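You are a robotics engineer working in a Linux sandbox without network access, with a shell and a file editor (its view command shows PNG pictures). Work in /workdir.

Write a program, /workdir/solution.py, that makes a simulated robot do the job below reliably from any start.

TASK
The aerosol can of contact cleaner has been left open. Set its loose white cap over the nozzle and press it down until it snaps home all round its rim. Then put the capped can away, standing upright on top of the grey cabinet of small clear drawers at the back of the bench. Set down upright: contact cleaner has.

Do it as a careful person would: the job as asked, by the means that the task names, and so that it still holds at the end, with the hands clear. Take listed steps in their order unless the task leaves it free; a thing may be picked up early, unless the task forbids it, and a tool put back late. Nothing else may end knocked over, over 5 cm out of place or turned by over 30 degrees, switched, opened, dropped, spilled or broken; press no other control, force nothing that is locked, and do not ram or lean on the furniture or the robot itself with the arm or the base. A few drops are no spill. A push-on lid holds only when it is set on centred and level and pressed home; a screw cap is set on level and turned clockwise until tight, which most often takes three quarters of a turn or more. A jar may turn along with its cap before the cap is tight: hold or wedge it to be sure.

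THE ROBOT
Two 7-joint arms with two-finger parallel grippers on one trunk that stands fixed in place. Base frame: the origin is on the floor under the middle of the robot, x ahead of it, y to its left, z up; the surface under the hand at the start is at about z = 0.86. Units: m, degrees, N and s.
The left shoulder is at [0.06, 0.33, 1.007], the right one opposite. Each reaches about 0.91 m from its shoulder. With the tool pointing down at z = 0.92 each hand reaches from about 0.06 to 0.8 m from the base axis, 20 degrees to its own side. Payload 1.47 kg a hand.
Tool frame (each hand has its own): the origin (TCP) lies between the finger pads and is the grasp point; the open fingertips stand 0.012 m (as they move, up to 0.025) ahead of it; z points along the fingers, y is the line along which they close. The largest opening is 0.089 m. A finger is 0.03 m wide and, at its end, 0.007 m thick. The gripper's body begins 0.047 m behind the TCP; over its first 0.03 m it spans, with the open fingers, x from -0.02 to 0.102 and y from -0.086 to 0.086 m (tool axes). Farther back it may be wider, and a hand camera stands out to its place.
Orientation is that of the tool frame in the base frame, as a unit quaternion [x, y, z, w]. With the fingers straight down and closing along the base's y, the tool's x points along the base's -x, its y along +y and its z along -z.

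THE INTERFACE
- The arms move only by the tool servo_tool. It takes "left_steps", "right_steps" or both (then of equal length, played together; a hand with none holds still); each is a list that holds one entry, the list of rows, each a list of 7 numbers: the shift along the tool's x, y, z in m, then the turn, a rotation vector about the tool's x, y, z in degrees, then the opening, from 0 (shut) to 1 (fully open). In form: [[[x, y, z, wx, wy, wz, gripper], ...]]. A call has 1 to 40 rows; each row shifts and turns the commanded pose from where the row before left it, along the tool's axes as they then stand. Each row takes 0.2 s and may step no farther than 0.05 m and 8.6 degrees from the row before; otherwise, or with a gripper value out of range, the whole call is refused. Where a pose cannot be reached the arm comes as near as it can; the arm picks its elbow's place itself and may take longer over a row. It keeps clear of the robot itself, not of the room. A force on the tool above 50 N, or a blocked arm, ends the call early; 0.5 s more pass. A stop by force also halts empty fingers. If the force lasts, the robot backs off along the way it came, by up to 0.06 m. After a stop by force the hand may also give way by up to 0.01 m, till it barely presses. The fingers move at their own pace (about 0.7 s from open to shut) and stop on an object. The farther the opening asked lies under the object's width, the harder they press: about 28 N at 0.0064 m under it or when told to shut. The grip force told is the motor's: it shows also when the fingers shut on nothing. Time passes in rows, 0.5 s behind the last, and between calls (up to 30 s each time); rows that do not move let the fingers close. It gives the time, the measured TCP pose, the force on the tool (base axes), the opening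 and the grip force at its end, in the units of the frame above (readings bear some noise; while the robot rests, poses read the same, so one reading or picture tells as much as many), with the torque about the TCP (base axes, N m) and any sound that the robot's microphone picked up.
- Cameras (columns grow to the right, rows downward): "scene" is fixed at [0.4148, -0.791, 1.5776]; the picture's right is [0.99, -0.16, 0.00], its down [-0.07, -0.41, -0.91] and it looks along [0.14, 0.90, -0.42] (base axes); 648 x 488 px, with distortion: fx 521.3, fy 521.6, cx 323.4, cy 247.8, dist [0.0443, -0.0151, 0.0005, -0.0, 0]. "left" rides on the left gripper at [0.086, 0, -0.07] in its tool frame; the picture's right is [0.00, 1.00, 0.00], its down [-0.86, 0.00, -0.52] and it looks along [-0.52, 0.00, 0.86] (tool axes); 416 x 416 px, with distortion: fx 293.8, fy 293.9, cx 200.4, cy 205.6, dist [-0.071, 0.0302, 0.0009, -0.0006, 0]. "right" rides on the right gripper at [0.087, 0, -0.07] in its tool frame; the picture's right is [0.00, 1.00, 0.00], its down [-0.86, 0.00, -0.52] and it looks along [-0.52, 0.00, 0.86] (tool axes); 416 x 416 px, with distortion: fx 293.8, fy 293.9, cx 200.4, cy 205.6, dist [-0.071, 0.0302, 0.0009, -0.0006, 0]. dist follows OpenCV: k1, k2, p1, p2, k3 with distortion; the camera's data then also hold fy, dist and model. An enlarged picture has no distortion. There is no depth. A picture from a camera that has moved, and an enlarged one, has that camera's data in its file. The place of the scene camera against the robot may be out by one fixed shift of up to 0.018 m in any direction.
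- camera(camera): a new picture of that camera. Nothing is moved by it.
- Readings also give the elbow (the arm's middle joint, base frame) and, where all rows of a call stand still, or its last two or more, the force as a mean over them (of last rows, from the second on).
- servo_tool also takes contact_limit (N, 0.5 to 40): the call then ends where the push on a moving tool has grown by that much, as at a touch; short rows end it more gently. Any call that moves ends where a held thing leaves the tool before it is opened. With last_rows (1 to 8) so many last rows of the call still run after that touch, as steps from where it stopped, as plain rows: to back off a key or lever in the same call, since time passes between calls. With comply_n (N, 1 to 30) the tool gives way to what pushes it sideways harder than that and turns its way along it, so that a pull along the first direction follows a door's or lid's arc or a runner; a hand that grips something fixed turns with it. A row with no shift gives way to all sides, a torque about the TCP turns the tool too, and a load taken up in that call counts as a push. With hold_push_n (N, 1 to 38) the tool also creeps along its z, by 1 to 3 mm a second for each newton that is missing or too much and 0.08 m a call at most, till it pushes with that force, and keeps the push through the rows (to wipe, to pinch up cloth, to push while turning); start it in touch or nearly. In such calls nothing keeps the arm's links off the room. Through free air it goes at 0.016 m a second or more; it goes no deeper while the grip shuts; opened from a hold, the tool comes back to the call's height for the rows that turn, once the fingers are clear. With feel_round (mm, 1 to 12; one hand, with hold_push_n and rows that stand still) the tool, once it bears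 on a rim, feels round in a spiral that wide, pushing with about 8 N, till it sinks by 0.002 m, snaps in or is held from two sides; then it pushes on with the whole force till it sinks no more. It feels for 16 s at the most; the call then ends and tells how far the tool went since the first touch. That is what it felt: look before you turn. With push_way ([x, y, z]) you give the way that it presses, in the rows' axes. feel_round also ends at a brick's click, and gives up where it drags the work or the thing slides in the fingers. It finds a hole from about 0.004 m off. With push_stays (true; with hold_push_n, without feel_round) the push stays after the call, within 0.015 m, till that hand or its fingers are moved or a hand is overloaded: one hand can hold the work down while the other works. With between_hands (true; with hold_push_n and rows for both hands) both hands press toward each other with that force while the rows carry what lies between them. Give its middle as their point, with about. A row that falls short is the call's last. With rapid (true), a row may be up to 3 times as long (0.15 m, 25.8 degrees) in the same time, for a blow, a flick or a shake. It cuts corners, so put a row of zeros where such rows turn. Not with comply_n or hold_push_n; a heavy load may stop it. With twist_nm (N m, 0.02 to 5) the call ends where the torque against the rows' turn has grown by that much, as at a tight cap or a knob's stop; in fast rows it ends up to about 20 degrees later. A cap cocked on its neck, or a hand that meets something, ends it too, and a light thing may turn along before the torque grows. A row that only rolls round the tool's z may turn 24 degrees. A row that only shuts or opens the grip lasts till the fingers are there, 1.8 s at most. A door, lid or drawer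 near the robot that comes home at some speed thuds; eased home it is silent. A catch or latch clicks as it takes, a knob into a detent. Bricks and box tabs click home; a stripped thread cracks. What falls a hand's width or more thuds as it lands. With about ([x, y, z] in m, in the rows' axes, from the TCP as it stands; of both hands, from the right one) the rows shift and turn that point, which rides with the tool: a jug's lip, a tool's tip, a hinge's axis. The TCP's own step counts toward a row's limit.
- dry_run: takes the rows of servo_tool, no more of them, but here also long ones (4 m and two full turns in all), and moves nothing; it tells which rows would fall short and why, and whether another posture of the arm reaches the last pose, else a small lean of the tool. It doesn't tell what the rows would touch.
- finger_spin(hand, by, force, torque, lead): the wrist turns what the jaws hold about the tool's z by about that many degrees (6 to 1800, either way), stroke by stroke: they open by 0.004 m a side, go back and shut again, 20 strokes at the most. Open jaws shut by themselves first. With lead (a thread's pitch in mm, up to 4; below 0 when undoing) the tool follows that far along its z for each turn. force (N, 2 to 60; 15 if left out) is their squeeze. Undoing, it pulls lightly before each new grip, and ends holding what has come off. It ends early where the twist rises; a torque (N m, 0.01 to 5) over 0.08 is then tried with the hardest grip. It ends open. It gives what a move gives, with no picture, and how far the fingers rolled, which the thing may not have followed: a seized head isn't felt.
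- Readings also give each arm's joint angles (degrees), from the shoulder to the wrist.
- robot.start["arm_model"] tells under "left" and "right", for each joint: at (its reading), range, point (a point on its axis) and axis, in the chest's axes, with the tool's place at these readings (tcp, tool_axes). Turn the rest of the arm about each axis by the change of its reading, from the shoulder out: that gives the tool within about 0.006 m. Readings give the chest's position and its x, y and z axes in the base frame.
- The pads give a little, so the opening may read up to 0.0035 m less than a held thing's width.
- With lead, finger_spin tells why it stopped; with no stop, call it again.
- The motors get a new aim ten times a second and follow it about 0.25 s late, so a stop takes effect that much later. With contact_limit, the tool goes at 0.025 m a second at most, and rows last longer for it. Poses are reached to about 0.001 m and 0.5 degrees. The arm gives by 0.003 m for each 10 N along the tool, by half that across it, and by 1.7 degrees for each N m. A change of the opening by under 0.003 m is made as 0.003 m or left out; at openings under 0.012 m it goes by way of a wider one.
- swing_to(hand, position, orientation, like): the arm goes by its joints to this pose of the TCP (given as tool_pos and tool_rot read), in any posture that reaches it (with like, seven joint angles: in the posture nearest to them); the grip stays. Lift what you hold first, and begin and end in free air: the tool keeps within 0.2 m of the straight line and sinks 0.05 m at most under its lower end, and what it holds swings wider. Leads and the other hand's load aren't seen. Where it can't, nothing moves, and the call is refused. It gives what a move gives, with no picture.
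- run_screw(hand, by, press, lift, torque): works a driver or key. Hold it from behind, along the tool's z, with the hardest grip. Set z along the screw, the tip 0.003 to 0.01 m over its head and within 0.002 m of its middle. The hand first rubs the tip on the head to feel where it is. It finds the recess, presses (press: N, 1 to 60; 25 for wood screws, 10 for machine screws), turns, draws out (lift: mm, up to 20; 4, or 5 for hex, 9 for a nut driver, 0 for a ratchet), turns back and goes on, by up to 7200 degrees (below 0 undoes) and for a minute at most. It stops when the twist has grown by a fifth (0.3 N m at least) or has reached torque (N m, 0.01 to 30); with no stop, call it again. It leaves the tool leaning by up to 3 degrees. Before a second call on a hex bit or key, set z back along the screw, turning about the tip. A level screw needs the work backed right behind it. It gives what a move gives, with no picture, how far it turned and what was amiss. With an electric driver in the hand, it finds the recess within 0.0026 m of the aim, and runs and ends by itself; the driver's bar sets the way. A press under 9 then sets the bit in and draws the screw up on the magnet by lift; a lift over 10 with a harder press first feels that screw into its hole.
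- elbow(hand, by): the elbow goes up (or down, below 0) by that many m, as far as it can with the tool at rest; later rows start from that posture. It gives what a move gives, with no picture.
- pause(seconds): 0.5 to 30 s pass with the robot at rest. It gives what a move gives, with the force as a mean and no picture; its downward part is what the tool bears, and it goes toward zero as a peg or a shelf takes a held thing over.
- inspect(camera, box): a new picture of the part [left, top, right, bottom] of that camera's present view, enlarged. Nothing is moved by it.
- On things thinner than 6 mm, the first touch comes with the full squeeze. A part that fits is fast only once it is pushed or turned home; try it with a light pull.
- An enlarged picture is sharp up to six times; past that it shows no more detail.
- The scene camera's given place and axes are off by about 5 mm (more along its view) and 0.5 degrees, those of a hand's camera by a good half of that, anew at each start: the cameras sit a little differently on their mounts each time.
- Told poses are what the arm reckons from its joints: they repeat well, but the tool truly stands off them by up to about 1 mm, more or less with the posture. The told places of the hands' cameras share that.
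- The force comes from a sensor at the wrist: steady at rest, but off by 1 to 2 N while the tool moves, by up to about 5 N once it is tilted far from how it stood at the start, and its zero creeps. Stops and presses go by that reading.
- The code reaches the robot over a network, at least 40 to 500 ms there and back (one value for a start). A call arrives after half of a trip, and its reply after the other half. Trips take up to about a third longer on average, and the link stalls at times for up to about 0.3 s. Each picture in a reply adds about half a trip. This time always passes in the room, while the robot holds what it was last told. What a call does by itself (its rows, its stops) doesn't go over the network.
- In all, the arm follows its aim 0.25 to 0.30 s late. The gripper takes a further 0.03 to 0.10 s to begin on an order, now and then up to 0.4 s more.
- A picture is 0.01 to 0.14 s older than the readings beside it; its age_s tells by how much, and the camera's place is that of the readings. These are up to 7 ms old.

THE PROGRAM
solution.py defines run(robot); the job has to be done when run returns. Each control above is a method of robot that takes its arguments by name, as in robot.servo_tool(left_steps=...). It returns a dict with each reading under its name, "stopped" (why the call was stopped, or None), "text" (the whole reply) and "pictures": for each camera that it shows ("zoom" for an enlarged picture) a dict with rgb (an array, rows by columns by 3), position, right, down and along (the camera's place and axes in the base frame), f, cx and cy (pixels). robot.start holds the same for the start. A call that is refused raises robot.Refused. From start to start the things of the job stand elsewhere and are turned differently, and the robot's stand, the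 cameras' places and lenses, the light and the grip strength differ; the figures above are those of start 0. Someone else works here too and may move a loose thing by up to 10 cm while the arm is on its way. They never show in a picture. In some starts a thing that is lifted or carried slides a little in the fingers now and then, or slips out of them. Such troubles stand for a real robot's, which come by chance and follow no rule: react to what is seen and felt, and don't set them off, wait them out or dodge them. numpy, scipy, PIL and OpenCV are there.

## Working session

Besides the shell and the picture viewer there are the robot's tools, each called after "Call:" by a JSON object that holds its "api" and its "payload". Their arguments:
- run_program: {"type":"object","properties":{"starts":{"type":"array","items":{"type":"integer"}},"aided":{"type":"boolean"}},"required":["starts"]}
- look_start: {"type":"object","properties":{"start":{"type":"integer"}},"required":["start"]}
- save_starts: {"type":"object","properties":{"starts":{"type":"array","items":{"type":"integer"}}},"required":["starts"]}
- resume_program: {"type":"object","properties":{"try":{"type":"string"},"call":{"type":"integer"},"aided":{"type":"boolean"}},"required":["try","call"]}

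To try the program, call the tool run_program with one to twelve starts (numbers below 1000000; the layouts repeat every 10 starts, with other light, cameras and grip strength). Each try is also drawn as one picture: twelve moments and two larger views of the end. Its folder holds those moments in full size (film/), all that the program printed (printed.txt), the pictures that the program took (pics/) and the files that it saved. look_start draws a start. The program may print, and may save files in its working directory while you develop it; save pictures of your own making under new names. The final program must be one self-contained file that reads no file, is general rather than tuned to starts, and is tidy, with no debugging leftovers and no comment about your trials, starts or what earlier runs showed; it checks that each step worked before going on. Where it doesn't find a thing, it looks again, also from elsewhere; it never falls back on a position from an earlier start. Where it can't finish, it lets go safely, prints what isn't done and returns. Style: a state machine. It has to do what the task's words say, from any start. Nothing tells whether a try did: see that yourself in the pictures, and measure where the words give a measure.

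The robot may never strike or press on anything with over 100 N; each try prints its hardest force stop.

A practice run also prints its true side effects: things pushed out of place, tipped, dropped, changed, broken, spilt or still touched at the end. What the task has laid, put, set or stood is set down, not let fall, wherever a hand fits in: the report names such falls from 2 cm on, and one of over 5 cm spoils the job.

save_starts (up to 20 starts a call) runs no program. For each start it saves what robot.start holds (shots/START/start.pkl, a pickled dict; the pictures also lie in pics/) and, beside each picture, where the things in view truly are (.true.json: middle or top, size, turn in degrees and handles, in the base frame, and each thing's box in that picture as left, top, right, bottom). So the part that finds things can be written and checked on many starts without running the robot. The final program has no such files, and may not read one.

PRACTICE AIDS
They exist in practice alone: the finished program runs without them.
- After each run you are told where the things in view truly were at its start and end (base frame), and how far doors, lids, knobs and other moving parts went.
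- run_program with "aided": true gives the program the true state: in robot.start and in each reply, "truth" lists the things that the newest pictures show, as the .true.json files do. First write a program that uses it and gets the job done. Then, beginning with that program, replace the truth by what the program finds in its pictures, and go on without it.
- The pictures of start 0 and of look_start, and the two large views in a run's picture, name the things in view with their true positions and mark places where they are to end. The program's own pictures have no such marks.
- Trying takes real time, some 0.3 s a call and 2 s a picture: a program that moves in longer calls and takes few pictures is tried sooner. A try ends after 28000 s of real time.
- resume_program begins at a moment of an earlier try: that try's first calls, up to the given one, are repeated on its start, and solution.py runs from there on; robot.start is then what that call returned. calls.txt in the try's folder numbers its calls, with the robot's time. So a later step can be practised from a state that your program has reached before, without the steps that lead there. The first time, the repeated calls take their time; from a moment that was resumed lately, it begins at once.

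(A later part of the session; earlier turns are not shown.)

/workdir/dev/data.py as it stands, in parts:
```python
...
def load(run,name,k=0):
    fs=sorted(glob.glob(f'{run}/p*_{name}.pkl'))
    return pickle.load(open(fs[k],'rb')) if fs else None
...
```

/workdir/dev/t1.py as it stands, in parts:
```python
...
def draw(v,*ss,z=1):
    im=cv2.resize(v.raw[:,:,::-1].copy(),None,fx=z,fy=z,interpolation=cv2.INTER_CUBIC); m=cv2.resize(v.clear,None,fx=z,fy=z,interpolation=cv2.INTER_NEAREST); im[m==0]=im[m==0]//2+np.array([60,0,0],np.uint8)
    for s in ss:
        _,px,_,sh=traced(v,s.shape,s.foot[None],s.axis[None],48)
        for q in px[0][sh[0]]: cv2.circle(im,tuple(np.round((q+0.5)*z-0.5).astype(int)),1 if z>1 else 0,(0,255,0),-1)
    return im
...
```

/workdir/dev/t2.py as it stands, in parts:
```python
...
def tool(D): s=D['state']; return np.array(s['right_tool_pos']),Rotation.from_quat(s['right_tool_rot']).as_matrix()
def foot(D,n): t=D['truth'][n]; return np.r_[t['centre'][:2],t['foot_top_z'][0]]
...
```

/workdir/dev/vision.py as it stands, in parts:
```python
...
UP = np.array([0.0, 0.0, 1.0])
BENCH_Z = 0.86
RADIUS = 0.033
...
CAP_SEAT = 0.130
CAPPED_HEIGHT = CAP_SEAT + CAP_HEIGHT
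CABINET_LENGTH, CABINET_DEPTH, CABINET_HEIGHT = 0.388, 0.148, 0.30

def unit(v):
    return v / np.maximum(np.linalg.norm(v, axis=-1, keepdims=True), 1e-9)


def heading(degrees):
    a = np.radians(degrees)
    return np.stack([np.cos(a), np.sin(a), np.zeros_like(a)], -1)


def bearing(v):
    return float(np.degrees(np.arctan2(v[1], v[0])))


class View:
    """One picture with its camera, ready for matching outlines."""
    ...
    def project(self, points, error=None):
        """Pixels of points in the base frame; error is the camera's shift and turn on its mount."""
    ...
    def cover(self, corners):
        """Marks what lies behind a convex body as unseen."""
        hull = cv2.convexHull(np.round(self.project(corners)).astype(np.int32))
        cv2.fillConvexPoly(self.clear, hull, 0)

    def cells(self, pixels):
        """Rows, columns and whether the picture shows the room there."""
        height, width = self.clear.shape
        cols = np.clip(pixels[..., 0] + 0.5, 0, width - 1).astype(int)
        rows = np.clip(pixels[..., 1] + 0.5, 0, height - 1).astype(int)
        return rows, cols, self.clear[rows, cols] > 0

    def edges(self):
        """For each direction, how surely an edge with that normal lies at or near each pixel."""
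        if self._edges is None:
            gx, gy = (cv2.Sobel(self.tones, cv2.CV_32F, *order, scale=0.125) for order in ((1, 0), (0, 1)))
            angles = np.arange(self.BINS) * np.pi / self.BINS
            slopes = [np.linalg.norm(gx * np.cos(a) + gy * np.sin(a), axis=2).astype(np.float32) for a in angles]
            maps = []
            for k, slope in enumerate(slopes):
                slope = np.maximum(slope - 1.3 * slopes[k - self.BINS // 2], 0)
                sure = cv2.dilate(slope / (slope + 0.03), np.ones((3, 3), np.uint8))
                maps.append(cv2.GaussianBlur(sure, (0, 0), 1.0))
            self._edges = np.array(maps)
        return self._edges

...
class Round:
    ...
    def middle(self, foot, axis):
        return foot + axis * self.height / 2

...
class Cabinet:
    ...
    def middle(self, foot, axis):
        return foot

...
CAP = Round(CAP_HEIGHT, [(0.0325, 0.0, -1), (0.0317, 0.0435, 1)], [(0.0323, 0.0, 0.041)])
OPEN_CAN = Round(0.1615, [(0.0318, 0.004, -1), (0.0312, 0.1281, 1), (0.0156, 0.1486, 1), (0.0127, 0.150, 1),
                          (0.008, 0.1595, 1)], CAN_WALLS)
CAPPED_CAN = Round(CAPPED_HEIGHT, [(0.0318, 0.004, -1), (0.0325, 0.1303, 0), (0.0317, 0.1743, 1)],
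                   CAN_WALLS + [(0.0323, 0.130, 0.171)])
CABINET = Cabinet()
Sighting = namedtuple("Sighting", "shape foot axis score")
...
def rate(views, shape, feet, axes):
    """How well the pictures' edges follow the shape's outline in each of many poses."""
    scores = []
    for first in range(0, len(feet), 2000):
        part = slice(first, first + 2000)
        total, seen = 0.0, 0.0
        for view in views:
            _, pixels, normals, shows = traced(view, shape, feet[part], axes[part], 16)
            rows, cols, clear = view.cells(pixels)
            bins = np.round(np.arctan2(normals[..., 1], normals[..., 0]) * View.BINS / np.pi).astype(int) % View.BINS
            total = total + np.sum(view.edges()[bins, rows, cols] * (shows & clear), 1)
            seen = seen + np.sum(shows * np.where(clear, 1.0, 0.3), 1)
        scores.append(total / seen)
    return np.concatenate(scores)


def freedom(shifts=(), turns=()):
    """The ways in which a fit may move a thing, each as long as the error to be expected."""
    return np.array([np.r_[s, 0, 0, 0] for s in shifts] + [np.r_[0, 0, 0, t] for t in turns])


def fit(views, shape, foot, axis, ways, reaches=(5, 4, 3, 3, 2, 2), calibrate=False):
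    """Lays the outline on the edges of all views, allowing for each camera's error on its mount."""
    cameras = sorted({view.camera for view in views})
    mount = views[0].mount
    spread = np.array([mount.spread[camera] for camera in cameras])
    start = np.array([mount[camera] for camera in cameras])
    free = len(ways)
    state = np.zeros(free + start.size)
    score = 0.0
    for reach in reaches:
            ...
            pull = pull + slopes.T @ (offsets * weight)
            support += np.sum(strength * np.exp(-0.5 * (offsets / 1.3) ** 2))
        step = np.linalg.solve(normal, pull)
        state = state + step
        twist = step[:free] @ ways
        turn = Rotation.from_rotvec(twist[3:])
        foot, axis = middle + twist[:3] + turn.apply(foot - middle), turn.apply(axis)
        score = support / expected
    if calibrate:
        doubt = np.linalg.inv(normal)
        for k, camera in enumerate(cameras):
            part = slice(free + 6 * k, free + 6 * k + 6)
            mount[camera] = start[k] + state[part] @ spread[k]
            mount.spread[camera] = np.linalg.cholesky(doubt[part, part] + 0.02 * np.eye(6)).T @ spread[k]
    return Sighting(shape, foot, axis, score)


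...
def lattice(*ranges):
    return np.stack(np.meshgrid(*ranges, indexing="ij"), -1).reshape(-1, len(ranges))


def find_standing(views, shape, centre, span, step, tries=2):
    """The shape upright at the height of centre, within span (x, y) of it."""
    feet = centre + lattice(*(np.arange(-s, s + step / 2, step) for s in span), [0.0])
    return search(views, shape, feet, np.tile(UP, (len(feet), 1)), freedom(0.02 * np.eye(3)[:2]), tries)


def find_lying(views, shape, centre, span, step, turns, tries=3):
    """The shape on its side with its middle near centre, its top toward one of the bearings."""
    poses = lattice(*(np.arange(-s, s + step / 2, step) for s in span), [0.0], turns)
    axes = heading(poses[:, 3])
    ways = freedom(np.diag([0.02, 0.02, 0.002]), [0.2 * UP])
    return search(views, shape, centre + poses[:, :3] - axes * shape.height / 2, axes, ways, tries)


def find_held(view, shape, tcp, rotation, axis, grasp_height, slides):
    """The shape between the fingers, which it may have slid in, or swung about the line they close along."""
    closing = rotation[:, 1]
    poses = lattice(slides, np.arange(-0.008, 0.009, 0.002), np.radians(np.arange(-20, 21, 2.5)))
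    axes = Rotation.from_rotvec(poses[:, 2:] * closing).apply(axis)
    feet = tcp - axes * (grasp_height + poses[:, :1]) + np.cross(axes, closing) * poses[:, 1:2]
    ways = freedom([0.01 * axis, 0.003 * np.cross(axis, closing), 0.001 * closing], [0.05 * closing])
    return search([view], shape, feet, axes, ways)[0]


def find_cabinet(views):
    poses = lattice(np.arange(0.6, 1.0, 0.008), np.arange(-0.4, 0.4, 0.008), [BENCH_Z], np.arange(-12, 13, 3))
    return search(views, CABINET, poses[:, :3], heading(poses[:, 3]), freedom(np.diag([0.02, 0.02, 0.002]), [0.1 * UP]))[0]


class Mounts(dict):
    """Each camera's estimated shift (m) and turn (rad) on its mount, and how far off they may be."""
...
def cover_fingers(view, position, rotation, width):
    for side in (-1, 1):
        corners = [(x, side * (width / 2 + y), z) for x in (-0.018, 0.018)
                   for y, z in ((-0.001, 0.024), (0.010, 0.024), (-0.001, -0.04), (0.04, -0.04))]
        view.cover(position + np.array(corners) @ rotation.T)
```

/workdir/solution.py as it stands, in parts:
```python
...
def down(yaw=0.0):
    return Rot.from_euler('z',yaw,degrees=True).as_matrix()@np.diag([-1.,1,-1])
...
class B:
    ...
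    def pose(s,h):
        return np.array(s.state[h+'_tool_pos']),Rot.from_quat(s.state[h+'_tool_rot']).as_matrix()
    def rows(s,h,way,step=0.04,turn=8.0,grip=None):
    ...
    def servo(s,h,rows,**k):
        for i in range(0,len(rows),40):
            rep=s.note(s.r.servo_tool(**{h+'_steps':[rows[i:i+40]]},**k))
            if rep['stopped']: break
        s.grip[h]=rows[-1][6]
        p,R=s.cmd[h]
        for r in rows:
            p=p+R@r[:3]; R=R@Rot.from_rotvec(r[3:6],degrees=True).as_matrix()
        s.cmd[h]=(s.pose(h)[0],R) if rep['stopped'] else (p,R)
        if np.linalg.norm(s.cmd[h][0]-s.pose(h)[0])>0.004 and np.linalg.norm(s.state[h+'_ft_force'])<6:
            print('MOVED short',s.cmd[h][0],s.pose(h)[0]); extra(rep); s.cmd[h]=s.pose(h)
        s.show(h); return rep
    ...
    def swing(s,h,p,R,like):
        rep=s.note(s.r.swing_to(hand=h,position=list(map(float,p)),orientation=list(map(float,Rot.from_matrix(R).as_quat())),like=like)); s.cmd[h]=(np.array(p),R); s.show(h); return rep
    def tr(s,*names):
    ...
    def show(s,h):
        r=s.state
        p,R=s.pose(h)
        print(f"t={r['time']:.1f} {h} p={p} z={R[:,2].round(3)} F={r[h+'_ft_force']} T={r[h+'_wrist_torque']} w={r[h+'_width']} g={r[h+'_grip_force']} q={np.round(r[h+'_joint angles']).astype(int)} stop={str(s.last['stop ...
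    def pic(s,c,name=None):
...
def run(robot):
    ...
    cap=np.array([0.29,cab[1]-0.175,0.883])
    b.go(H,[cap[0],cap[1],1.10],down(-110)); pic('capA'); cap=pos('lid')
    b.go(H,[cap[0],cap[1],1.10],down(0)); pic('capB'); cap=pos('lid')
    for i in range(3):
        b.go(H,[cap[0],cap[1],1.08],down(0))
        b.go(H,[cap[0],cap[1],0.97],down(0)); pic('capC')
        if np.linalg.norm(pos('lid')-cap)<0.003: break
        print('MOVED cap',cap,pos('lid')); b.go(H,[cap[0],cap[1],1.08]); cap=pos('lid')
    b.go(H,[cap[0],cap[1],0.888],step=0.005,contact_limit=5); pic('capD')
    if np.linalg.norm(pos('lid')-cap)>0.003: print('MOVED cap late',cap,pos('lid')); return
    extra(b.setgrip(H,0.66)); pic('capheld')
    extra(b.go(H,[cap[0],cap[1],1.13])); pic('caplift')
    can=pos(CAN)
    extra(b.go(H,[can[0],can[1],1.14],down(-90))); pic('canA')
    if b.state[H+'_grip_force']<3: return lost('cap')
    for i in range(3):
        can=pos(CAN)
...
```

```bash
cd /workdir/dev; python - <<'E'
s=open('vision.py').read()
s=s.replace("def fit(views, shape, foot, axis, ways, reaches=(5, 4, 3, 3, 2, 2), calibrate=False):\n    \"\"\"Lays the outline on the edges of all views, allowing for each camera's error on its mount.\"\"\"",
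"def fit(views, shape, foot, axis, ways, reaches=(5, 4, 3, 3, 2, 2), learn_above=1.0):\n    \"\"\"Lays the outline on the edges of all views, allowing for each camera's error on its mount.\n\n    What a fit that scores over learn_above tells of these errors is kept.\n    \"\"\"")
s=s.replace("    if calibrate:\n","    if score > learn_above:\n")
s=s.replace("    def edges(self):",'''    def colours(self, points):
        """Log red, green and blue at these points, and whether the picture shows them."""
        rows, cols, clear = self.cells(self.project(points))
        return np.moveaxis(np.log(self.rgb[rows, cols] + 10.0), -1, 0), clear

    def teal(self, points):
        (red, green, blue), clear = self.colours(points)
        return clear & (np.minimum(green, blue + 0.1) - red > 0.2)

    def pale(self, points):
        (red, _, blue), clear = self.colours(points)
        return clear & (red - blue < 0.5) & (blue > 4.0)

    def orange(self, points):
        (red, green, blue), clear = self.colours(points)
        return clear & (red - blue > 0.5) & (red - green > 0.2)

    def edges(self):''')
a=s.index('def find_lying'); b=s.index('def find_held')
s=s[:a]+'''def find_lying(views, shape, middles, axes, tries=3):
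    """The shape on its side, at or near one of these poses."""
    ways = freedom(np.diag([0.02, 0.02, 0.002]), [0.2 * UP])
    return search(views, shape, middles - axes * shape.height / 2, axes, ways, tries)


'''+s[b:]
a=s.index('def find_held'); b=s.index('def find_cabinet')
s=s[:a]+'''def find_held_cap(view, tcp, rotation):
    """The cap between the fingers: it may have slid, or swung about the line that they close along."""
    closing = rotation[:, 1]
    poses = lattice(np.arange(-0.004, 0.026, 0.001), np.arange(-0.008, 0.009, 0.002), np.radians(np.arange(-24, 25, 3)))
    axes = Rotation.from_rotvec(poses[:, 2:] * closing).apply(UP)
    feet = tcp - axes * (CAP_GRASP + poses[:, :1]) + np.cross(axes, closing) * poses[:, 1:2]
    ways = freedom([0.01 * UP, 0.002 * rotation[:, 0], 0.001 * closing], [0.03 * closing])
    return search([view], CAP, feet, axes, ways)[0]


def band_above_fingers(view, tcp, rotation):
    """How far above the fingers the teal band of a can held upright ends; None if it is out of sight."""
    heights = np.arange(0.075, -0.01, -0.0005)
    wall = RADIUS * heading(bearing(-rotation[:, 2]) + np.linspace(-30, 30, 13))
    rows = np.flatnonzero(view.teal(tcp + heights[:, None, None] * UP + wall).mean(1) > 0.5)
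    return heights[rows[0]] if len(rows) else None


def cylinder(foot, height, radius):
    ring = foot + radius * heading(np.arange(0, 360, 15))
    return np.vstack([ring, ring + height * UP])


'''+s[b:]
s=s.replace("CABINET_LENGTH, CABINET_DEPTH,","BAND_HEIGHT = 0.111\nCAP_GRASP = 0.028\nCAN_GRASP = 0.085\nCABINET_LENGTH, CABINET_DEPTH,",1)
open('vision.py','w').write(s)
E
cat > job.py <<'E'


class Setback(Exception):
    """A step did not work out; the job goes on from a fresh look."""


def tool_axes(pitch, yaw):
    """Fingers straight down, then pitched toward the bearing yaw; the camera is on the side away from it."""
    return Rotation.from_euler("ZY", [yaw, -pitch], degrees=True).as_matrix() @ np.diag([-1.0, 1.0, -1.0])


def wrapped(degrees):
    return (degrees + 180.0) % 360.0 - 180.0


def at_height(point, z):
    return np.array([point[0], point[1], z])


def apart(a, b):
    return float(np.linalg.norm((a - b)[:2]))


class Arm:
    """One arm with its gripper and camera. It keeps track of the commanded pose, which rows start from."""

    FULL_WIDTH = 0.089

    def __init__(self, robot, hand, mounts):
        self.robot, self.hand, self.mounts = robot, hand, mounts
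        self.readings = dict(robot.start)
        self.sounds = ""
        self.opening = 1.0
        self.loaded = False
        self.aim = self.pose()

    def read(self, name):
        return self.readings[f"{self.hand}_{name}"]

    def pose(self):
        return np.array(self.read("tool_pos")), Rotation.from_quat(self.read("tool_rot")).as_matrix()

    def push(self):
        """The upward force on the tool."""
        return self.read("ft_force")[2]

    def call(self, control, **arguments):
        try:
            reply = getattr(self.robot, control)(**arguments)
        except self.robot.Refused as refusal:
            raise Setback(f"{control} was refused: {refusal}") from refusal
        self.readings.update(reply)
        self.sounds += "".join(line for line in reply["text"].splitlines() if line.startswith("heard"))
        return reply

    def holds(self):
        return self.read("grip_force") > 3.0 and self.read("width") > max(self.opening * self.FULL_WIDTH + 0.001, 0.05)

    def check_load(self):
        if self.loaded and not self.holds():
            self.loaded = False
            self.aim = self.pose()
            raise Setback("the held thing slipped out of the fingers")

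    def rows(self, way, step, turn):
        position, rotation = self.aim
        rows = []
        for goal, goal_rotation in way:
            spin = Rotation.from_matrix(rotation.T @ goal_rotation).as_rotvec(degrees=True)
            count = int(np.ceil(max(1, np.linalg.norm(goal - position) / step, np.linalg.norm(spin) / turn)))
            for _ in range(count):
                rows.append([*map(float, rotation.T @ (goal - position) / count), *map(float, spin / count), self.opening])
                rotation = rotation @ Rotation.from_rotvec(spin / count, degrees=True).as_matrix()
            position = goal
        return rows

    def reaches(self, *way):
        """Whether the straight ways through these poses are in reach from here."""
        rows = self.rows(way, 0.1, 20.0)
        return "every row is in reach" in self.call("dry_run", **{f"{self.hand}_steps": [rows]})["text"]

    def move(self, goal, rotation=None, step=0.04, touch=None, pressing=False):
        """Goes straight to a pose. With touch (N), it ends at a contact and tells whether there was one."""
        rotation = self.aim[1] if rotation is None else rotation
        rows = self.rows([(goal, rotation)], 0.004 if touch else step, 7.0)
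        options = {"contact_limit": touch} if touch else {}
        for first in range(0, len(rows), 40):
            stopped = self.call("servo_tool", **{f"{self.hand}_steps": [rows[first:first + 40]]}, **options)["stopped"]
            self.check_load()
            if stopped and touch:
                self.aim = self.pose()[0], rotation
                return True
            if stopped:
                self.aim = self.pose()
                raise Setback(stopped)
        self.aim = goal, rotation
        if not pressing:
            self.check_arrival()
        return False

    def shift(self, by, **options):
        return self.move(self.aim[0] + by, **options)

    def check_arrival(self):
        position, rotation = self.pose()
        turned = Rotation.from_matrix(rotation.T @ self.aim[1]).magnitude()
        if np.linalg.norm(position - self.aim[0]) > 0.005 or turned > np.radians(3):
            self.aim = position, rotation
            raise Setback("the arm fell short of a pose")

    def swing(self, goal, rotation, posture):
        """Goes by the joints to a pose in free air, in the posture nearest to the given one."""
        self.call("swing_to", hand=self.hand, position=list(map(float, goal)), like=list(map(float, posture)),
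                  orientation=list(map(float, Rotation.from_matrix(rotation).as_quat())))
        self.aim = goal, rotation
        self.check_load()
        self.check_arrival()

    def grip(self, opening):
        self.opening, self.loaded = opening, False
        self.call("servo_tool", **{f"{self.hand}_steps": [[[0, 0, 0, 0, 0, 0, opening]] * 3]})

    def take(self, opening):
        self.grip(opening)
        if not self.holds():
            raise Setback("the fingers closed on nothing")
        self.loaded = True

    def look(self, shrink=1):
        view = View(self.hand, self.call("camera", camera=self.hand)["pictures"][self.hand], self.mounts, shrink)
        cover_fingers(view, *self.pose(), self.read("width"))
        return view


SHOULDER = np.array([0.06, -0.33, 1.007])
LEFT_LOOKOUT = np.array([0.22, 0.40, 1.24]), tool_axes(15, -68), [-21, -44, -10, 106, 9, 119, 88]
BENCH_LOOKOUTS = [((0.29, -0.08, 1.31), -8, 10), ((0.45, -0.08, 1.22), -5, 0), ((0.35, -0.32, 1.25), -10, -20),
                  ((0.32, 0.10, 1.18), -5, 15)]
CABINET_LOOKOUTS = [((0.45, -0.02, 1.31), 35, 0), ((0.42, -0.16, 1.32), 38, 10), ((0.38, -0.30, 1.28), 40, 10)]
BENCH_MIDDLE, BENCH_SPAN = np.array([0.42, -0.03, BENCH_Z]), (0.30, 0.48)
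TRAVEL_Z = 1.20
CAP_OPENING = 0.66
CAN_PITCH = 5
SETBACKS_ALLOWED = 14

SURE = {CAP: 0.60, OPEN_CAN: 0.46, CAPPED_CAN: 0.46, CABINET: 0.38}
SURE_CLOSE_UP = 0.38


def overhead(goal, pitch, yaw):
    """A pose with the fingers down, and the right arm's posture for it, elbow up."""
    goal = np.array(goal, float)
    toward = bearing(goal - SHOULDER)
    return goal, tool_axes(pitch, yaw), [toward, 0, 0, 80, 0, 105 - pitch, np.clip(wrapped(toward - 180 - yaw), -165, 165)]


def from_the_side(goal, pitch, veer=0.0):
    """A pose with the fingers nearly level and the camera on top, and the right arm's posture for it."""
    reach = at_height(goal - SHOULDER, 0.0)
    toward = bearing(reach) + np.interp(np.linalg.norm(reach), [0.3, 0.5, 0.65], [65, 50, 25]) + veer
    return goal, tool_axes(pitch - 90, toward + 180), [bearing(reach - 0.33 * heading(toward)), 0, 0, 140, 80, 85, -135]


def level_way(rotation):
    return unit(at_height(rotation[:, 2], 0.0))


class Job:
    """The state machine: each state does one step, checks it and returns the next state."""

    def __init__(self, robot):
        mounts = Mounts()
        self.arm, self.watcher = Arm(robot, "right", mounts), Arm(robot, "left", mounts)
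        self.can = self.cap = self.cabinet = None
        self.bench_views = []
        self.rest = None
        self.band = None
        self.cap_home = False
        self.put_away = False

    def run(self):
        state, setbacks = self.prepare, 0
        while state:
            try:
                state = state()
            except Setback as setback:
                print(f"{state.__name__}: {setback}")
                setbacks += 1
                if setbacks > SETBACKS_ALLOWED + 3:
                    break
                state = self.put_back if self.arm.loaded else self.stand_back
                self.giving_up = setbacks > SETBACKS_ALLOWED
        if not self.cap_home:
            print("Not done: the cap is not pressed home on the can.")
        if not self.put_away:
            print("Not done: the can does not stand on the cabinet.")

    giving_up = False

    # ---- finding things

    def prepare(self):
        self.watcher.swing(*LEFT_LOOKOUT)
        return self.survey

    def survey(self):
        """Finds the can and the cap on the bench, from one lookout after another, and picks the next step."""
        for lookout in BENCH_LOOKOUTS:
            self.arm.swing(*overhead(*lookout))
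            views = self.bench_views = [self.arm.look(), self.watcher.look()]
            self.can = self.spot_standing(views, OPEN_CAN, CAPPED_CAN) or self.spot_lying_can(views)
            if not self.can:
                continue
            if self.can.axis[2] < 0.5:
                return self.stand_can_up
            if self.can.shape is CAPPED_CAN:
                return self.find_cabinet if self.cap_home else self.press_cap
            self.cap_home = False
            for view in views:
                view.cover(cylinder(self.can.foot, 0.155, RADIUS + 0.003))
            self.cap = self.spot_standing(views, CAP)
            if self.cap:
                return self.take_cap
        raise Setback(f"the {'cap' if self.can else 'can'} is nowhere to be seen")

    @staticmethod
    def surest(sightings):
        best = max(sightings, key=lambda sighting: sighting.score - SURE[sighting.shape], default=None)
        return best if best and best.score > SURE[best.shape] else None

    def spot_standing(self, views, *shapes):
        return self.surest([find_standing(views, shape, BENCH_MIDDLE, BENCH_SPAN, 0.006, 4)[0] for shape in shapes])

    def spot_lying_can(self, views):
        """Tries a can on its side, every way round, wherever the colour of its band shows."""
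        spots = BENCH_MIDDLE + lattice(*(np.arange(-s, s, 0.005) for s in BENCH_SPAN), [RADIUS])
        spots = spots[np.any([view.teal(spots + RADIUS * UP) for view in views], 0)]
        if not len(spots):
            return None
        axes = np.tile(heading(np.arange(0, 360, 6)), (len(spots), 1))
        feet = np.repeat(spots, 60, 0) - BAND_HEIGHT * axes
        return self.surest([find_lying(views, shape, shape.middle(feet, axes), axes)[0]
                            for shape in (OPEN_CAN, CAPPED_CAN)])

    def look_over(self, thing, height, yaws):
        """Measures a standing thing from straight above, and follows it if it has been moved.

        Two views that are turned against each other also tell how the camera sits on its mount.
        """
        for _ in range(3):
            views, places = [], []
            for yaw in yaws:
                self.arm.move(at_height(thing.foot, height), tool_axes(0, yaw))
                views.append(self.arm.look())
                if self.arm.loaded:
                    views[-1].cover(cylinder(self.arm.pose()[0] - (CAP_GRASP + 0.001) * UP, 0.05, RADIUS + 0.001))
                seen = find_standing(views[-1:], thing.shape, thing.foot, (0.12, 0.12), 0.0025, 3)[0]
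                if seen.score < SURE[thing.shape] - 0.05:
                    raise Setback("it is not where it was seen")
                places.append(seen.foot)
                moved = apart(seen.foot, thing.foot) > 0.02 or apart(seen.foot, places[0]) > 0.014
                if moved:
                    break
            if moved:
                thing = seen
                continue
            if len(views) > 1:
                seen = fit(views, thing.shape, np.mean(places, 0), UP, FLAT, (14, 10, 8, 6, 4, 3, 2, 2), SURE[thing.shape])
            if seen.score > SURE[thing.shape] - 0.05:
                return seen
        raise Setback("the views of it do not agree")

    def look_closely(self, thing):
        """A last look before the fingers close in."""
        seen = find_standing([self.arm.look()], thing.shape, thing.foot, (0.012, 0.012), 0.0015, 3)[0]
        if seen.score < SURE_CLOSE_UP or apart(seen.foot, thing.foot) > 0.008:
            raise Setback("it has been moved")
        return seen

    def find_cabinet(self):
        views = []
        for lookout in CABINET_LOOKOUTS:
            if self.cabinet:
                break
            self.arm.swing(*overhead(*lookout))
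            views.append(self.arm.look())
            if len(views) > 1:
                self.cabinet = self.surest([find_cabinet(views[-2:])])
        if not self.cabinet:
            raise Setback("the cabinet is nowhere to be seen")
        return self.take_can

    # ---- capping

    def room_for_hand(self, yaw):
        """The gap between the can and the gripper's body when that stands over the cap."""
        x, y, _ = (self.can.foot - self.cap.foot) @ tool_axes(0, yaw)
        return np.hypot(max(x - 0.125, -0.065 - x, 0), max(abs(y) - 0.086, 0)) - RADIUS

    def take_cap(self):
        arm = self.arm
        yaws = (0, -30, 20, -60, -90, -120, -150, -180)
        yaw = max(yaws, key=lambda yaw: min(self.room_for_hand(yaw), 0.02))
        self.cap = self.look_over(self.cap, BENCH_Z + 0.24, (yaw - 110 if yaw > -100 else yaw + 110, yaw))
        if self.room_for_hand(yaw) < 0.008:
            raise Setback("the can is in the hand's way")
        arm.move(self.cap.foot + 0.11 * UP)
        grasp = self.look_closely(self.cap).foot + CAP_GRASP * UP
        arm.move(at_height(grasp, arm.aim[0][2]))
        if arm.move(grasp, touch=4):
            raise Setback("the fingers met something on the way down to the cap")
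        arm.take(CAP_OPENING)
        self.rest = arm.aim
        arm.move(at_height(grasp, BENCH_Z + 0.26))
        return self.seat_cap

    def seat_cap(self):
        arm = self.arm
        self.can = self.look_over(self.can, BENCH_Z + 0.28, (-90, 0))
        tcp, rotation = arm.pose()
        held = find_held_cap(arm.look(2), tcp, rotation)
        hang = tcp[2] - held.foot[2]
        if held.axis[2] < np.cos(np.radians(7)) or apart(held.foot, tcp) > 0.006 or hang > CAP_GRASP + 0.014:
            raise Setback("the cap has shifted in the fingers")
        seat = self.can.foot + (CAP_SEAT + hang) * UP
        arm.move(seat + 0.055 * UP)
        arm.sounds = ""
        touched = arm.move(seat - 0.022 * UP, touch=4)
        if not touched or arm.pose()[0][2] > seat[2] + 0.009:
            raise Setback("the cap did not settle on the can's rim")
        arm.grip(1.0)
        arm.move(at_height(seat, BENCH_Z + 0.28))
        self.can = self.can._replace(shape=CAPPED_CAN)
        return self.press_cap

    def press_cap(self):
        """Presses on the middle of the cap with the shut fingers until it snaps home."""
        arm = self.arm
        self.can = self.look_over(self.can, BENCH_Z + 0.28, (-90, 0))
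        top = self.can.foot + (CAPPED_HEIGHT + 0.025) * UP
        arm.grip(0.0)
        arm.move(top + 0.02 * UP)
        unloaded = arm.push()
        if not arm.move(top - 0.015 * UP, touch=4) or abs(arm.pose()[0][2] - top[2]) > 0.008:
            raise Setback("the cap is not at the height of the can's rim")
        for depth in (0.014, 0.004, 0.004, 0.004):
            arm.shift(-depth * UP, step=0.0015, pressing=True)
            if arm.push() - unloaded > 22:
                break
        arm.move(top + 0.05 * UP, step=0.01)
        arm.grip(1.0)
        self.cap_home = "snap" in arm.sounds or self.cap_bears_can()
        arm.sounds = ""
        if not self.cap_home:
            raise Setback("the cap has not snapped home")
        arm.move(at_height(top, TRAVEL_Z))
        return self.find_cabinet

    def cap_bears_can(self):
        """A light pull: a cap that is home brings the can's weight with it."""
        arm = self.arm
        grasp = self.can.foot + (CAP_SEAT + CAP_GRASP) * UP
        if arm.move(grasp, touch=4):
            raise Setback("the fingers met the cap")
        empty = arm.push()
        arm.take(CAP_OPENING)
        self.rest = arm.aim
        arm.shift(0.006 * UP, step=0.002)
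        arm.call("pause", seconds=0.6)
        weight = empty - arm.push()
        arm.move(grasp - 0.004 * UP, touch=3)
        arm.grip(1.0)
        return weight > 1.0

    # ---- putting the can away

    def take_can(self):
        arm = self.arm
        grasp = self.can.foot + CAN_GRASP * UP
        for veer in (0, -15, 15, -30):
            _, rotation, posture = from_the_side(grasp, CAN_PITCH, veer)
            ready = grasp - 0.12 * level_way(rotation)
            arm.swing(at_height(ready, TRAVEL_Z), rotation, posture)
            if arm.reaches((ready, rotation), (grasp, rotation), (at_height(grasp, 1.3), rotation)):
                break
        else:
            raise Setback("the can is out of reach")
        self.look_closely(self.can)
        arm.move(ready)
        self.look_closely(self.can)
        if arm.move(grasp, touch=4):
            raise Setback("the fingers met something on the way to the can")
        arm.take(0.0)
        self.rest = arm.aim
        self.band = band_above_fingers(arm.look(), *arm.pose())
        if self.band is None:
            raise Setback("the can is not upright in the fingers")
        return self.carry_can

    def hang_of_can(self):
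        """How far the can's foot is under the fingers now."""
        band = band_above_fingers(self.arm.look(), *self.arm.pose())
        if band is None or abs(self.band - band) > 0.02:
            raise Setback("the can has slid too far in the fingers")
        return CAN_GRASP + self.band - band

    def carry_can(self):
        """Takes the can to the front right part of the cabinet's top, which is open to above, and sets it down."""
        arm = self.arm
        back = self.cabinet.axis
        place = self.cabinet.foot + CABINET_HEIGHT * UP - 0.015 * back - 0.115 * np.cross(UP, back)
        toward = bearing(place - SHOULDER) + 12
        rotation, way_in = tool_axes(CAN_PITCH - 90, toward + 180), heading(toward)
        arm.move(at_height(arm.aim[0], place[2] + CAN_GRASP + 0.05), step=0.03)
        arm.move(place - 0.17 * way_in + (self.hang_of_can() + 0.065) * UP, rotation, step=0.03)
        arm.move(place - 0.06 * way_in + (self.hang_of_can() + 0.065) * UP, step=0.02)
        standing = place + self.hang_of_can() * UP
        arm.move(standing + 0.04 * UP, step=0.02)
        if not arm.move(standing - 0.02 * UP, touch=3):
            raise Setback("the cabinet's top is not under the can")
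        arm.grip(1.0)
        arm.shift(-0.14 * way_in, step=0.02)
        self.can = self.can._replace(foot=place)
        return self.check_result

    def check_result(self):
        arm = self.arm
        way_in = level_way(arm.aim[1])
        for distance, height in ((0.24, 0.17), (0.32, 0.20)):
            arm.move(self.can.foot - distance * way_in + height * UP)
            if self.surest(find_standing([arm.look()], CAPPED_CAN, self.can.foot, (0.04, 0.04), 0.002)):
                self.put_away = True
                return None
        raise Setback("the can is not seen standing on the cabinet")

    # ---- recovering

    def put_back(self):
        """Sets the held thing down on the bench by touch."""
        arm = self.arm
        goal, rotation = self.rest
        if apart(arm.aim[0], goal) > 0.01:
            arm.shift(max(BENCH_Z + 0.28 - arm.aim[0][2], 0.0) * UP)
            if arm.aim[0][0] > 0.74:
                arm.move(at_height(arm.aim[0] - 0.17 * level_way(arm.aim[1]), 1.31), step=0.02)
            arm.move(at_height(goal, arm.aim[0][2]), rotation, step=0.03)
        if arm.aim[0][2] > goal[2] + 0.1:
            arm.move(goal + 0.1 * UP, rotation, step=0.03)
        arm.move(goal - 0.015 * UP, rotation, touch=3)
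        return self.stand_back

    def stand_back(self):
        """Opens the hand and draws it back into free air."""
        arm = self.arm
        arm.grip(1.0)
        position, rotation = arm.aim
        if position[2] < BENCH_Z + 0.22 or position[0] > 0.7:
            arm.shift(-0.12 * unit(rotation[:, 2] * [1, 1, rotation[2, 2] < -0.3]), step=0.02)
        arm.shift(max(TRAVEL_Z - arm.aim[0][2], 0.0) * UP)
        return None if self.giving_up else self.survey

    def stand_can_up(self):
        raise Setback("todo")


FLAT = freedom(0.02 * np.eye(3)[:2])


def run(robot):
    Job(robot).run()
E
cat > hook.py <<'E'

# ---------------- practice hook
import builtins, pickle, time as _time
np.set_printoptions(precision=4,suppress=True,linewidth=200)
def LOG(*a):
    with open('log.txt','a') as f: builtins.print(*a,file=f)
def print(*a):
    LOG('!!',*a); builtins.print(str(a[0])[:160])
TRUTH={}; NP=[0]; STATE=['']
def _wrap_call(old):
    def call(self,control,**k):
        rep=old(self,control,**k)
        for t in (rep.get('truth') or []): TRUTH[t['name']]=t
        if control=='camera':
            NP[0]+=1
            pickle.dump({'pic':rep['pictures'][k['camera']],'cam':k['camera'],'state':{a:b for a,b in self.readings.items() if a not in('pictures','arm_model','truth')},'truth':dict(TRUTH),'mount':dict(self.mounts)},open(f'p{NP[0]:02d}_{STATE[0]}.pkl','wb'))
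            LOG(f' pic{NP[0]}',*[(n[:3],TRUTH[n]['centre'],TRUTH[n]['tilt']) for n in('lid','contact cleaner can') if n in TRUTH])
        elif control=='dry_run': LOG(' dry',rep['text'][:200])
        else:
            LOG(f" {rep['time']:.0f}s {control[:5]} {self.hand[0]} {self.pose()[0]} F={self.read('ft_force')} w={self.read('width')} g={self.read('grip_force')} q={np.round(self.read('joint angles')).astype(int)}",'STOP' if rep['stopped'] else '',*[l for l in rep['text'].splitlines() if l.startswith('heard')])
        return rep
    return call
Arm.call=_wrap_call(Arm.call)
NAMES={CAP:'cap',OPEN_CAN:'open',CAPPED_CAN:'capped',CABINET:'cab'}
def _wrap_search(old):
    def search(views,shape,*a,**k):
        t=_time.time(); r=old(views,shape,*a,**k); LOG('  see',NAMES.get(shape),len(views),r[0].foot,r[0].axis.round(2),[round(float(s.score),2) for s in r],f'{_time.time()-t:.1f}s'); return r
    return search
search=_wrap_search(search)
def _wrap_state(n):
    old=getattr(Job,n)
    def f(self,*a,**k):
        if n not in('look_over','hang_of_can','cap_bears_can'): STATE[0]=n.replace('_','-'); LOG('==',n)
        r=old(self,*a,**k)
        if n=='look_over': LOG('  over',r.foot,round(r.score,2))
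        if n in('hang_of_can','cap_bears_can'): LOG('  '+n,r)
        return r
    f.__name__=n; setattr(Job,n,f)
for n in 'prepare survey find_cabinet take_cap seat_cap press_cap take_can carry_can check_result put_back stand_back stand_can_up move_cap look_over hang_of_can cap_bears_can'.split():
    if hasattr(Job,n): _wrap_state(n)
E
cat vision.py job.py hook.py > ../solution.py; python -c "import ast;ast.parse(open('../solution.py').read())"
```

```text
(no output)
```

Call:
{"api": "run_program", "payload": {"starts": [30,34], "aided": true}}

```text
start 30: the program ran to its end; ended at 117 s after 59 calls; force stops 0; side effects: none; picture: runs/011_start30/film.png
truly, at the start (base frame, m): contact cleaner can middle [0.374, 0.024, 0.941], turned 51.0 degrees; small parts cabinet top top [0.864, 0.055, 1.16], turned -90.0 degrees
truly, at the end (base frame, m): contact cleaner can middle [0.845, -0.068, 1.241], turned -19.0 degrees; small parts cabinet top top [0.864, 0.055, 1.16], turned -90.0 degrees; lid middle [0.845, -0.068, 1.313], turned -160.0 degrees; tape measure middle [0.879, -0.37, 1.301], turned -90.0 degrees; top right small parts cabinet drawer middle [0.859, -0.09, 1.108], slid to 0.0 (shut 0.0, open 0.125); adjustable spanner middle [0.914, -0.183, 1.567], turned -175.0 degrees; new M5 x 21 screw middle [0.816, -0.107, 1.022], turned 103.0 degrees; top third small parts cabinet drawer middle [0.859, 0.007, 1.108], slid to 0.0 (shut 0.0, open 0.125); new M5 x 21 screw middle [0.814, -0.075, 1.022], turned -136.0 degrees; second right small parts cabinet drawer middle [0.859, -0.09, 1.035], slid to 0.0 (shut 0.0, open 0.125); insulating tape middle [0.836, 0.166, 1.329], turned -71.0 degrees; second third small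 parts cabinet drawer middle [0.859, 0.007, 1.035], slid to 0.0 (shut 0.0, open 0.125); top second small parts cabinet drawer middle [0.859, 0.104, 1.108], slid to 0.0 (shut 0.0, open 0.125); test key middle [0.622, -0.278, 0.901], slid to -0.0 (shut 0.0, open 0.002); third right small parts cabinet drawer middle [0.859, -0.09, 0.962], slid to 0.0 (shut 0.0, open 0.125); sponge middle [0.46, 0.48, 0.876]
truly, parts that move: joint yoke turns from -40 (shut) to 40 (open) degrees: 2.2 at the start, 2.2 to 2.2 on the way, 2.2 at the end; input selector turns from -55 (shut) to 55 (open) degrees: -55 at the start, -55 to -55 on the way, -55 at the end; test key slides from 0 (shut) to 2 (open) mm: -0 at the start, -0 to -0 on the way, -0 at the end; joint cross turns from -40 (shut) to 40 (open) degrees: -30.9 at the start, -30.9 to -30.9 on the way, -30.9 at the end; top right small parts cabinet drawer slides from 0 (shut) to 125 (open) mm: 0 at the start, 0 to 0 on the way, 0 at the end; top third small parts cabinet drawer slides from 0 (shut) to 125 (open) mm: 0 at the start, 0 to 0 on the way, 0 at the end; second right small parts cabinet drawer slides from 0 (shut) to 125 (open) mm: 0 at the start, 0 to 0 on the way, 0 at the end; second third small parts cabinet drawer slides from 0 (shut) to 125 (open) mm: 0 at the start, 0 to 0 on the way, 0 at the end

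start 34: the program ran to its end; ended at 717 s after 376 calls; force stops 0; side effects: none; picture: runs/011_start34/film.png
truly, at the start (base frame, m): contact cleaner can middle [0.192, -0.016, 0.941], turned 11.0 degrees; small parts cabinet top top [0.864, 0.005, 1.16], turned -90.0 degrees; sponge middle [0.46, 0.43, 0.876]; drive pulley middle [0.45, 0.235, 0.867], turned -90.0 degrees; brass gear middle [0.48, 0.29, 0.866], turned -90.0 degrees; nylon pinion middle [0.51, 0.225, 0.866], turned -90.0 degrees; stripped tape transport middle [0.465, 0.15, 0.868], turned -87.0 degrees; bath lid middle [0.518, 0.66, 0.992], turned to -0.0 degrees (shut 0.0, open 100.0)
truly, at the end (base frame, m): contact cleaner can middle [0.192, -0.016, 0.941], turned 11.0 degrees; small parts cabinet top top [0.864, 0.005, 1.16], turned -90.0 degrees; lid middle [0.292, -0.158, 0.883], turned -88.0 degrees; screw dish middle [0.485, -0.27, 0.881], turned -90.0 degrees; thin panel nut middle [0.489, -0.048, 0.861], turned -72.0 degrees; universal joint middle [0.506, -0.041, 0.867], turned 86.0 degrees; 4.5 x 6 mm washer screw middle [0.497, -0.017, 0.866], turned -127.0 degrees; joint yoke middle [0.519, -0.047, 0.867], turned to 2.2 degrees (shut -40.0, open 40.0); 5 x 6 mm washer screw middle [0.503, -0.008, 0.865], turned -167.0 degrees; roller bracket middle [0.544, -0.078, 0.865], turned -90.0 degrees; thin panel nut middle [0.518, -0.014, 0.861], turned -46.0 degrees; sponge middle [0.46, 0.43, 0.876]; catch block middle [0.483, 0.048, 0.864], turned -74.0 degrees; catch block middle [0.514, 0.033, 0.864], turned 70.0 degrees
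truly, parts that move: bath lid turns from 0 (shut) to 100 (open) degrees: -0 at the start, -0 to -0 on the way, -0 at the end; joint yoke turns from -40 (shut) to 40 (open) degrees: 2.2 at the start, 2.2 to 2.2 on the way, 2.2 at the end; input selector turns from -55 (shut) to 55 (open) degrees: -55 at the start, -55 to -55 on the way, -55 at the end; test key slides from 0 (shut) to 2 (open) mm: -0 at the start, -0 to -0 on the way, -0 at the end
seat_cap: the cap has shifted in the fingers
seat_cap: the cap has shifted in the fingers
seat_cap: the cap has shifted in the fingers
seat_cap: the cap has shifted in the fingers
seat_cap: the cap has shifted in the fingers
seat_cap: the cap has shifted in the fingers
seat_cap: the cap has shifted in the fingers
seat_cap: the cap has shifted in the fingers
seat_cap: the cap has shifted in the fingers
seat_cap: the cap has shifted in the fingers
seat_cap: the cap has shifted in the fingers
seat_cap: the cap has shifted in the fingers
seat_cap: the cap has shifted in the fingers
seat_cap: the cap has shifted in the fingers
seat_cap: the cap has shifted in the fingers
Not done: the cap is not pressed home on the can.
Not done: the can does not stand on the cabinet.
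```

```bash
cd /workdir; sed -n 1,45p runs/011_start34/log.txt | cut -c1-170; grep -B1 '^!! seat' runs/011_start34/log.txt | grep see | head -4
```

```text
== prepare
 6s swing l [0.2197 0.4003 1.24  ] F=[-0.1, 0.0, -0.1] w=0.0888 g=0.0 q=[-23 -44  -9 106  10 119  87] 
== survey
 7s swing r [ 0.2901 -0.0801  1.3094] F=[0.2, 0.1, 0.2] w=0.0888 g=0.2 q=[  40    1    3   53    6  132 -143] 
 pic1 ('lid', [0.29, -0.17, 0.883], 0) ('con', [0.192, -0.016, 0.941], 0)
 pic2 ('lid', [0.29, -0.17, 0.883], 0) ('con', [0.192, -0.016, 0.941], 0)
  see open 2 [ 0.1935 -0.0124  0.86  ] [0. 0. 1.] [0.57, 0.33, 0.29, 0.29] 0.9s
  see capped 2 [ 0.1927 -0.0108  0.86  ] [0. 0. 1.] [0.43, 0.35, 0.3, 0.29] 0.6s
  see cap 2 [ 0.2901 -0.1648  0.86  ] [0. 0. 1.] [0.78, 0.78, 0.55, 0.35] 0.4s
== take_cap
 13s servo r [ 0.2905 -0.1646  1.0999] F=[0.0, 0.5, 0.2] w=0.0888 g=0.1 q=[ 12 -39  15 128   9  91 -46] 
 pic3 ('lid', [0.29, -0.17, 0.883], 0) ('con', [0.192, -0.016, 0.941], 0)
  see cap 1 [ 0.2918 -0.1712  0.86  ] [0. 0. 1.] [0.8, 0.34, 0.3] 0.1s
 17s servo r [ 0.2902 -0.1642  1.1   ] F=[0.5, 0.1, -0.2] w=0.0888 g=0.0 q=[  42  -37   -4  128   -2   90 -141] 
 pic4 ('lid', [0.29, -0.17, 0.883], 0) ('con', [0.192, -0.016, 0.941], 0)
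  see cap 1 [ 0.2912 -0.1666  0.86  ] [0. 0. 1.] [0.81, 0.5, 0.36] 0.1s
  over [ 0.2897 -0.1693  0.86  ] 0.8
 19s servo r [ 0.2895 -0.1696  0.9703] F=[0.3, 0.1, 0.1] w=0.0888 g=0.0 q=[  41  -39   -5  150   -3   69 -142] 
 pic5 ('lid', [0.29, -0.17, 0.883], 0) ('con', [0.192, -0.016, 0.941], 0)
  see cap 1 [ 0.2901 -0.1694  0.86  ] [0. 0. 1.] [0.6, 0.22, 0.13] 0.1s
 20s servo r [ 0.2905 -0.1693  0.97  ] F=[0.0, 0.2, 0.0] w=0.0888 g=0.0 q=[  41  -39   -5  150   -3   69 -142] 
 25s servo r [ 0.2905 -0.169   0.8877] F=[0.0, -0.3, 0.1] w=0.0888 g=0.1 q=[  41  -33   -6  160   -4   53 -142] 
 27s servo r [ 0.2905 -0.169   0.888 ] F=[0.1, -0.2, 0.5] w=0.0624 g=10.1 q=[  41  -33   -6  160   -4   53 -142] 
 29s servo r [ 0.2901 -0.1694  1.1208] F=[0.7, 0.0, 0.2] w=0.0624 g=9.3 q=[  41  -37   -4  124   -2   93 -142] 
== seat_cap
 32s servo r [ 0.1939 -0.012   1.1399] F=[0.3, 0.1, -0.1] w=0.0624 g=9.9 q=[ 22 -30  31 111  15  94 -39] 
 pic6 ('lid', [0.194, -0.012, 1.135], 0) ('con', [0.192, -0.016, 0.941], 0)
  see open 1 [ 0.192  -0.0154  0.86  ] [0. 0. 1.] [0.72, 0.22, 0.17] 0.3s
 36s servo r [ 0.194  -0.0124  1.1395] F=[0.3, -0.2, 0.0] w=0.0624 g=10.1 q=[  43  -25   18  112    7   93 -121] 
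 pic7 ('lid', [0.193, -0.012, 1.134], 0) ('con', [0.192, -0.016, 0.941], 0)
  see open 1 [ 0.1923 -0.0153  0.86  ] [0. 0. 1.] [0.62, 0.23, 0.22] 0.3s
  over [ 0.1921 -0.0155  0.86  ] 0.65
 pic8 ('lid', [0.193, -0.012, 1.135], 0) ('con', [0.192, -0.016, 0.941], 0)
  see cap 1 [ 0.1986 -0.0123  1.11  ] [-0.41  0.    0.91] [0.52, 0.46, 0.29] 0.1s
!! seat_cap: the cap has shifted in the fingers
== put_back
 37s servo r [ 0.1938 -0.0123  1.1398] F=[0.2, 0.0, -0.1] w=0.0624 g=9.6 q=[  43  -26   18  112    8   93 -121] 
 39s servo r [ 0.2902 -0.1693  1.1394] F=[0.5, 0.1, -0.3] w=0.0624 g=10.0 q=[  37  -36   -1  120   -1   96 -144] 
 41s servo r [ 0.2903 -0.169   0.9879] F=[0.3, 0.1, -0.1] w=0.0624 g=10.0 q=[  38  -39   -2  147   -2   72 -143] 
 47s servo r [ 0.2909 -0.1687  0.8874] F=[0.2, 0.0, 0.1] w=0.0624 g=10.2 q=[  37  -32   -2  160   -1   52 -144] STOP
== stand_back
 49s servo r [ 0.291  -0.1686  0.8875] F=[0.3, -0.1, 0.1] w=0.0888 g=0.0 q=[  37  -32   -2  160   -1   52 -144] 
 51s servo r [ 0.2903 -0.169   1.0074] F=[0.3, 0.1, 0.0] w=0.0888 g=0.0 q=[  38  -40   -2  144   -1   75 -144] 
 53s servo r [ 0.29   -0.1695  1.2002] F=[0.4, 0.4, 0.2] w=0.0888 g=0.0 q=[  39  -31   -2  107   -1  105 -143] 
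== survey
  see cap 1 [ 0.1986 -0.0123  1.11  ] [-0.41  0.    0.91] [0.52, 0.46, 0.29] 0.1s
  see cap 1 [ 0.1975 -0.0157  1.1094] [-0.41 -0.    0.91] [0.53, 0.46, 0.31] 0.1s
  see cap 1 [ 0.197  -0.015   1.1095] [-0.41  0.    0.91] [0.52, 0.44, 0.33] 0.1s
  see cap 1 [ 0.197  -0.0152  1.1098] [-0.41  0.    0.91] [0.52, 0.45, 0.3] 0.1s
```

```bash
cd /workdir/dev; cat > t6.py <<'E'
from t2 import *
import vision
ims=[]
for f in ['../runs/011_start34/p08_seat-cap.pkl','../runs/011_start30/p08_seat-cap.pkl']:
    D=pickle.load(open(f,'rb')); m=Mounts(); m.update(D['mount']); m.spread['right']=m.spread['right']*0.3
    v=view(D,'right',m,2); p,R=tool(D); s=find_held_cap(v,p,R); print(s.foot-p,s.axis,s.score)
    v1=view(D,'right',m,1); v1.clear[:]=1
    ims+=[draw(v1,s),draw(v1,Sighting(CAP,p-[0,0,.028],UP,0))]
cv2.imwrite('../view/a.png',np.hstack(ims))
E
python t6.py
```

```text
[ 0.005  0.    -0.03 ] [-0.406  0.     0.914] 0.521209782727395
[ 0.004  0.    -0.03 ] [0.016 0.    1.   ] 0.4470288870732115
```

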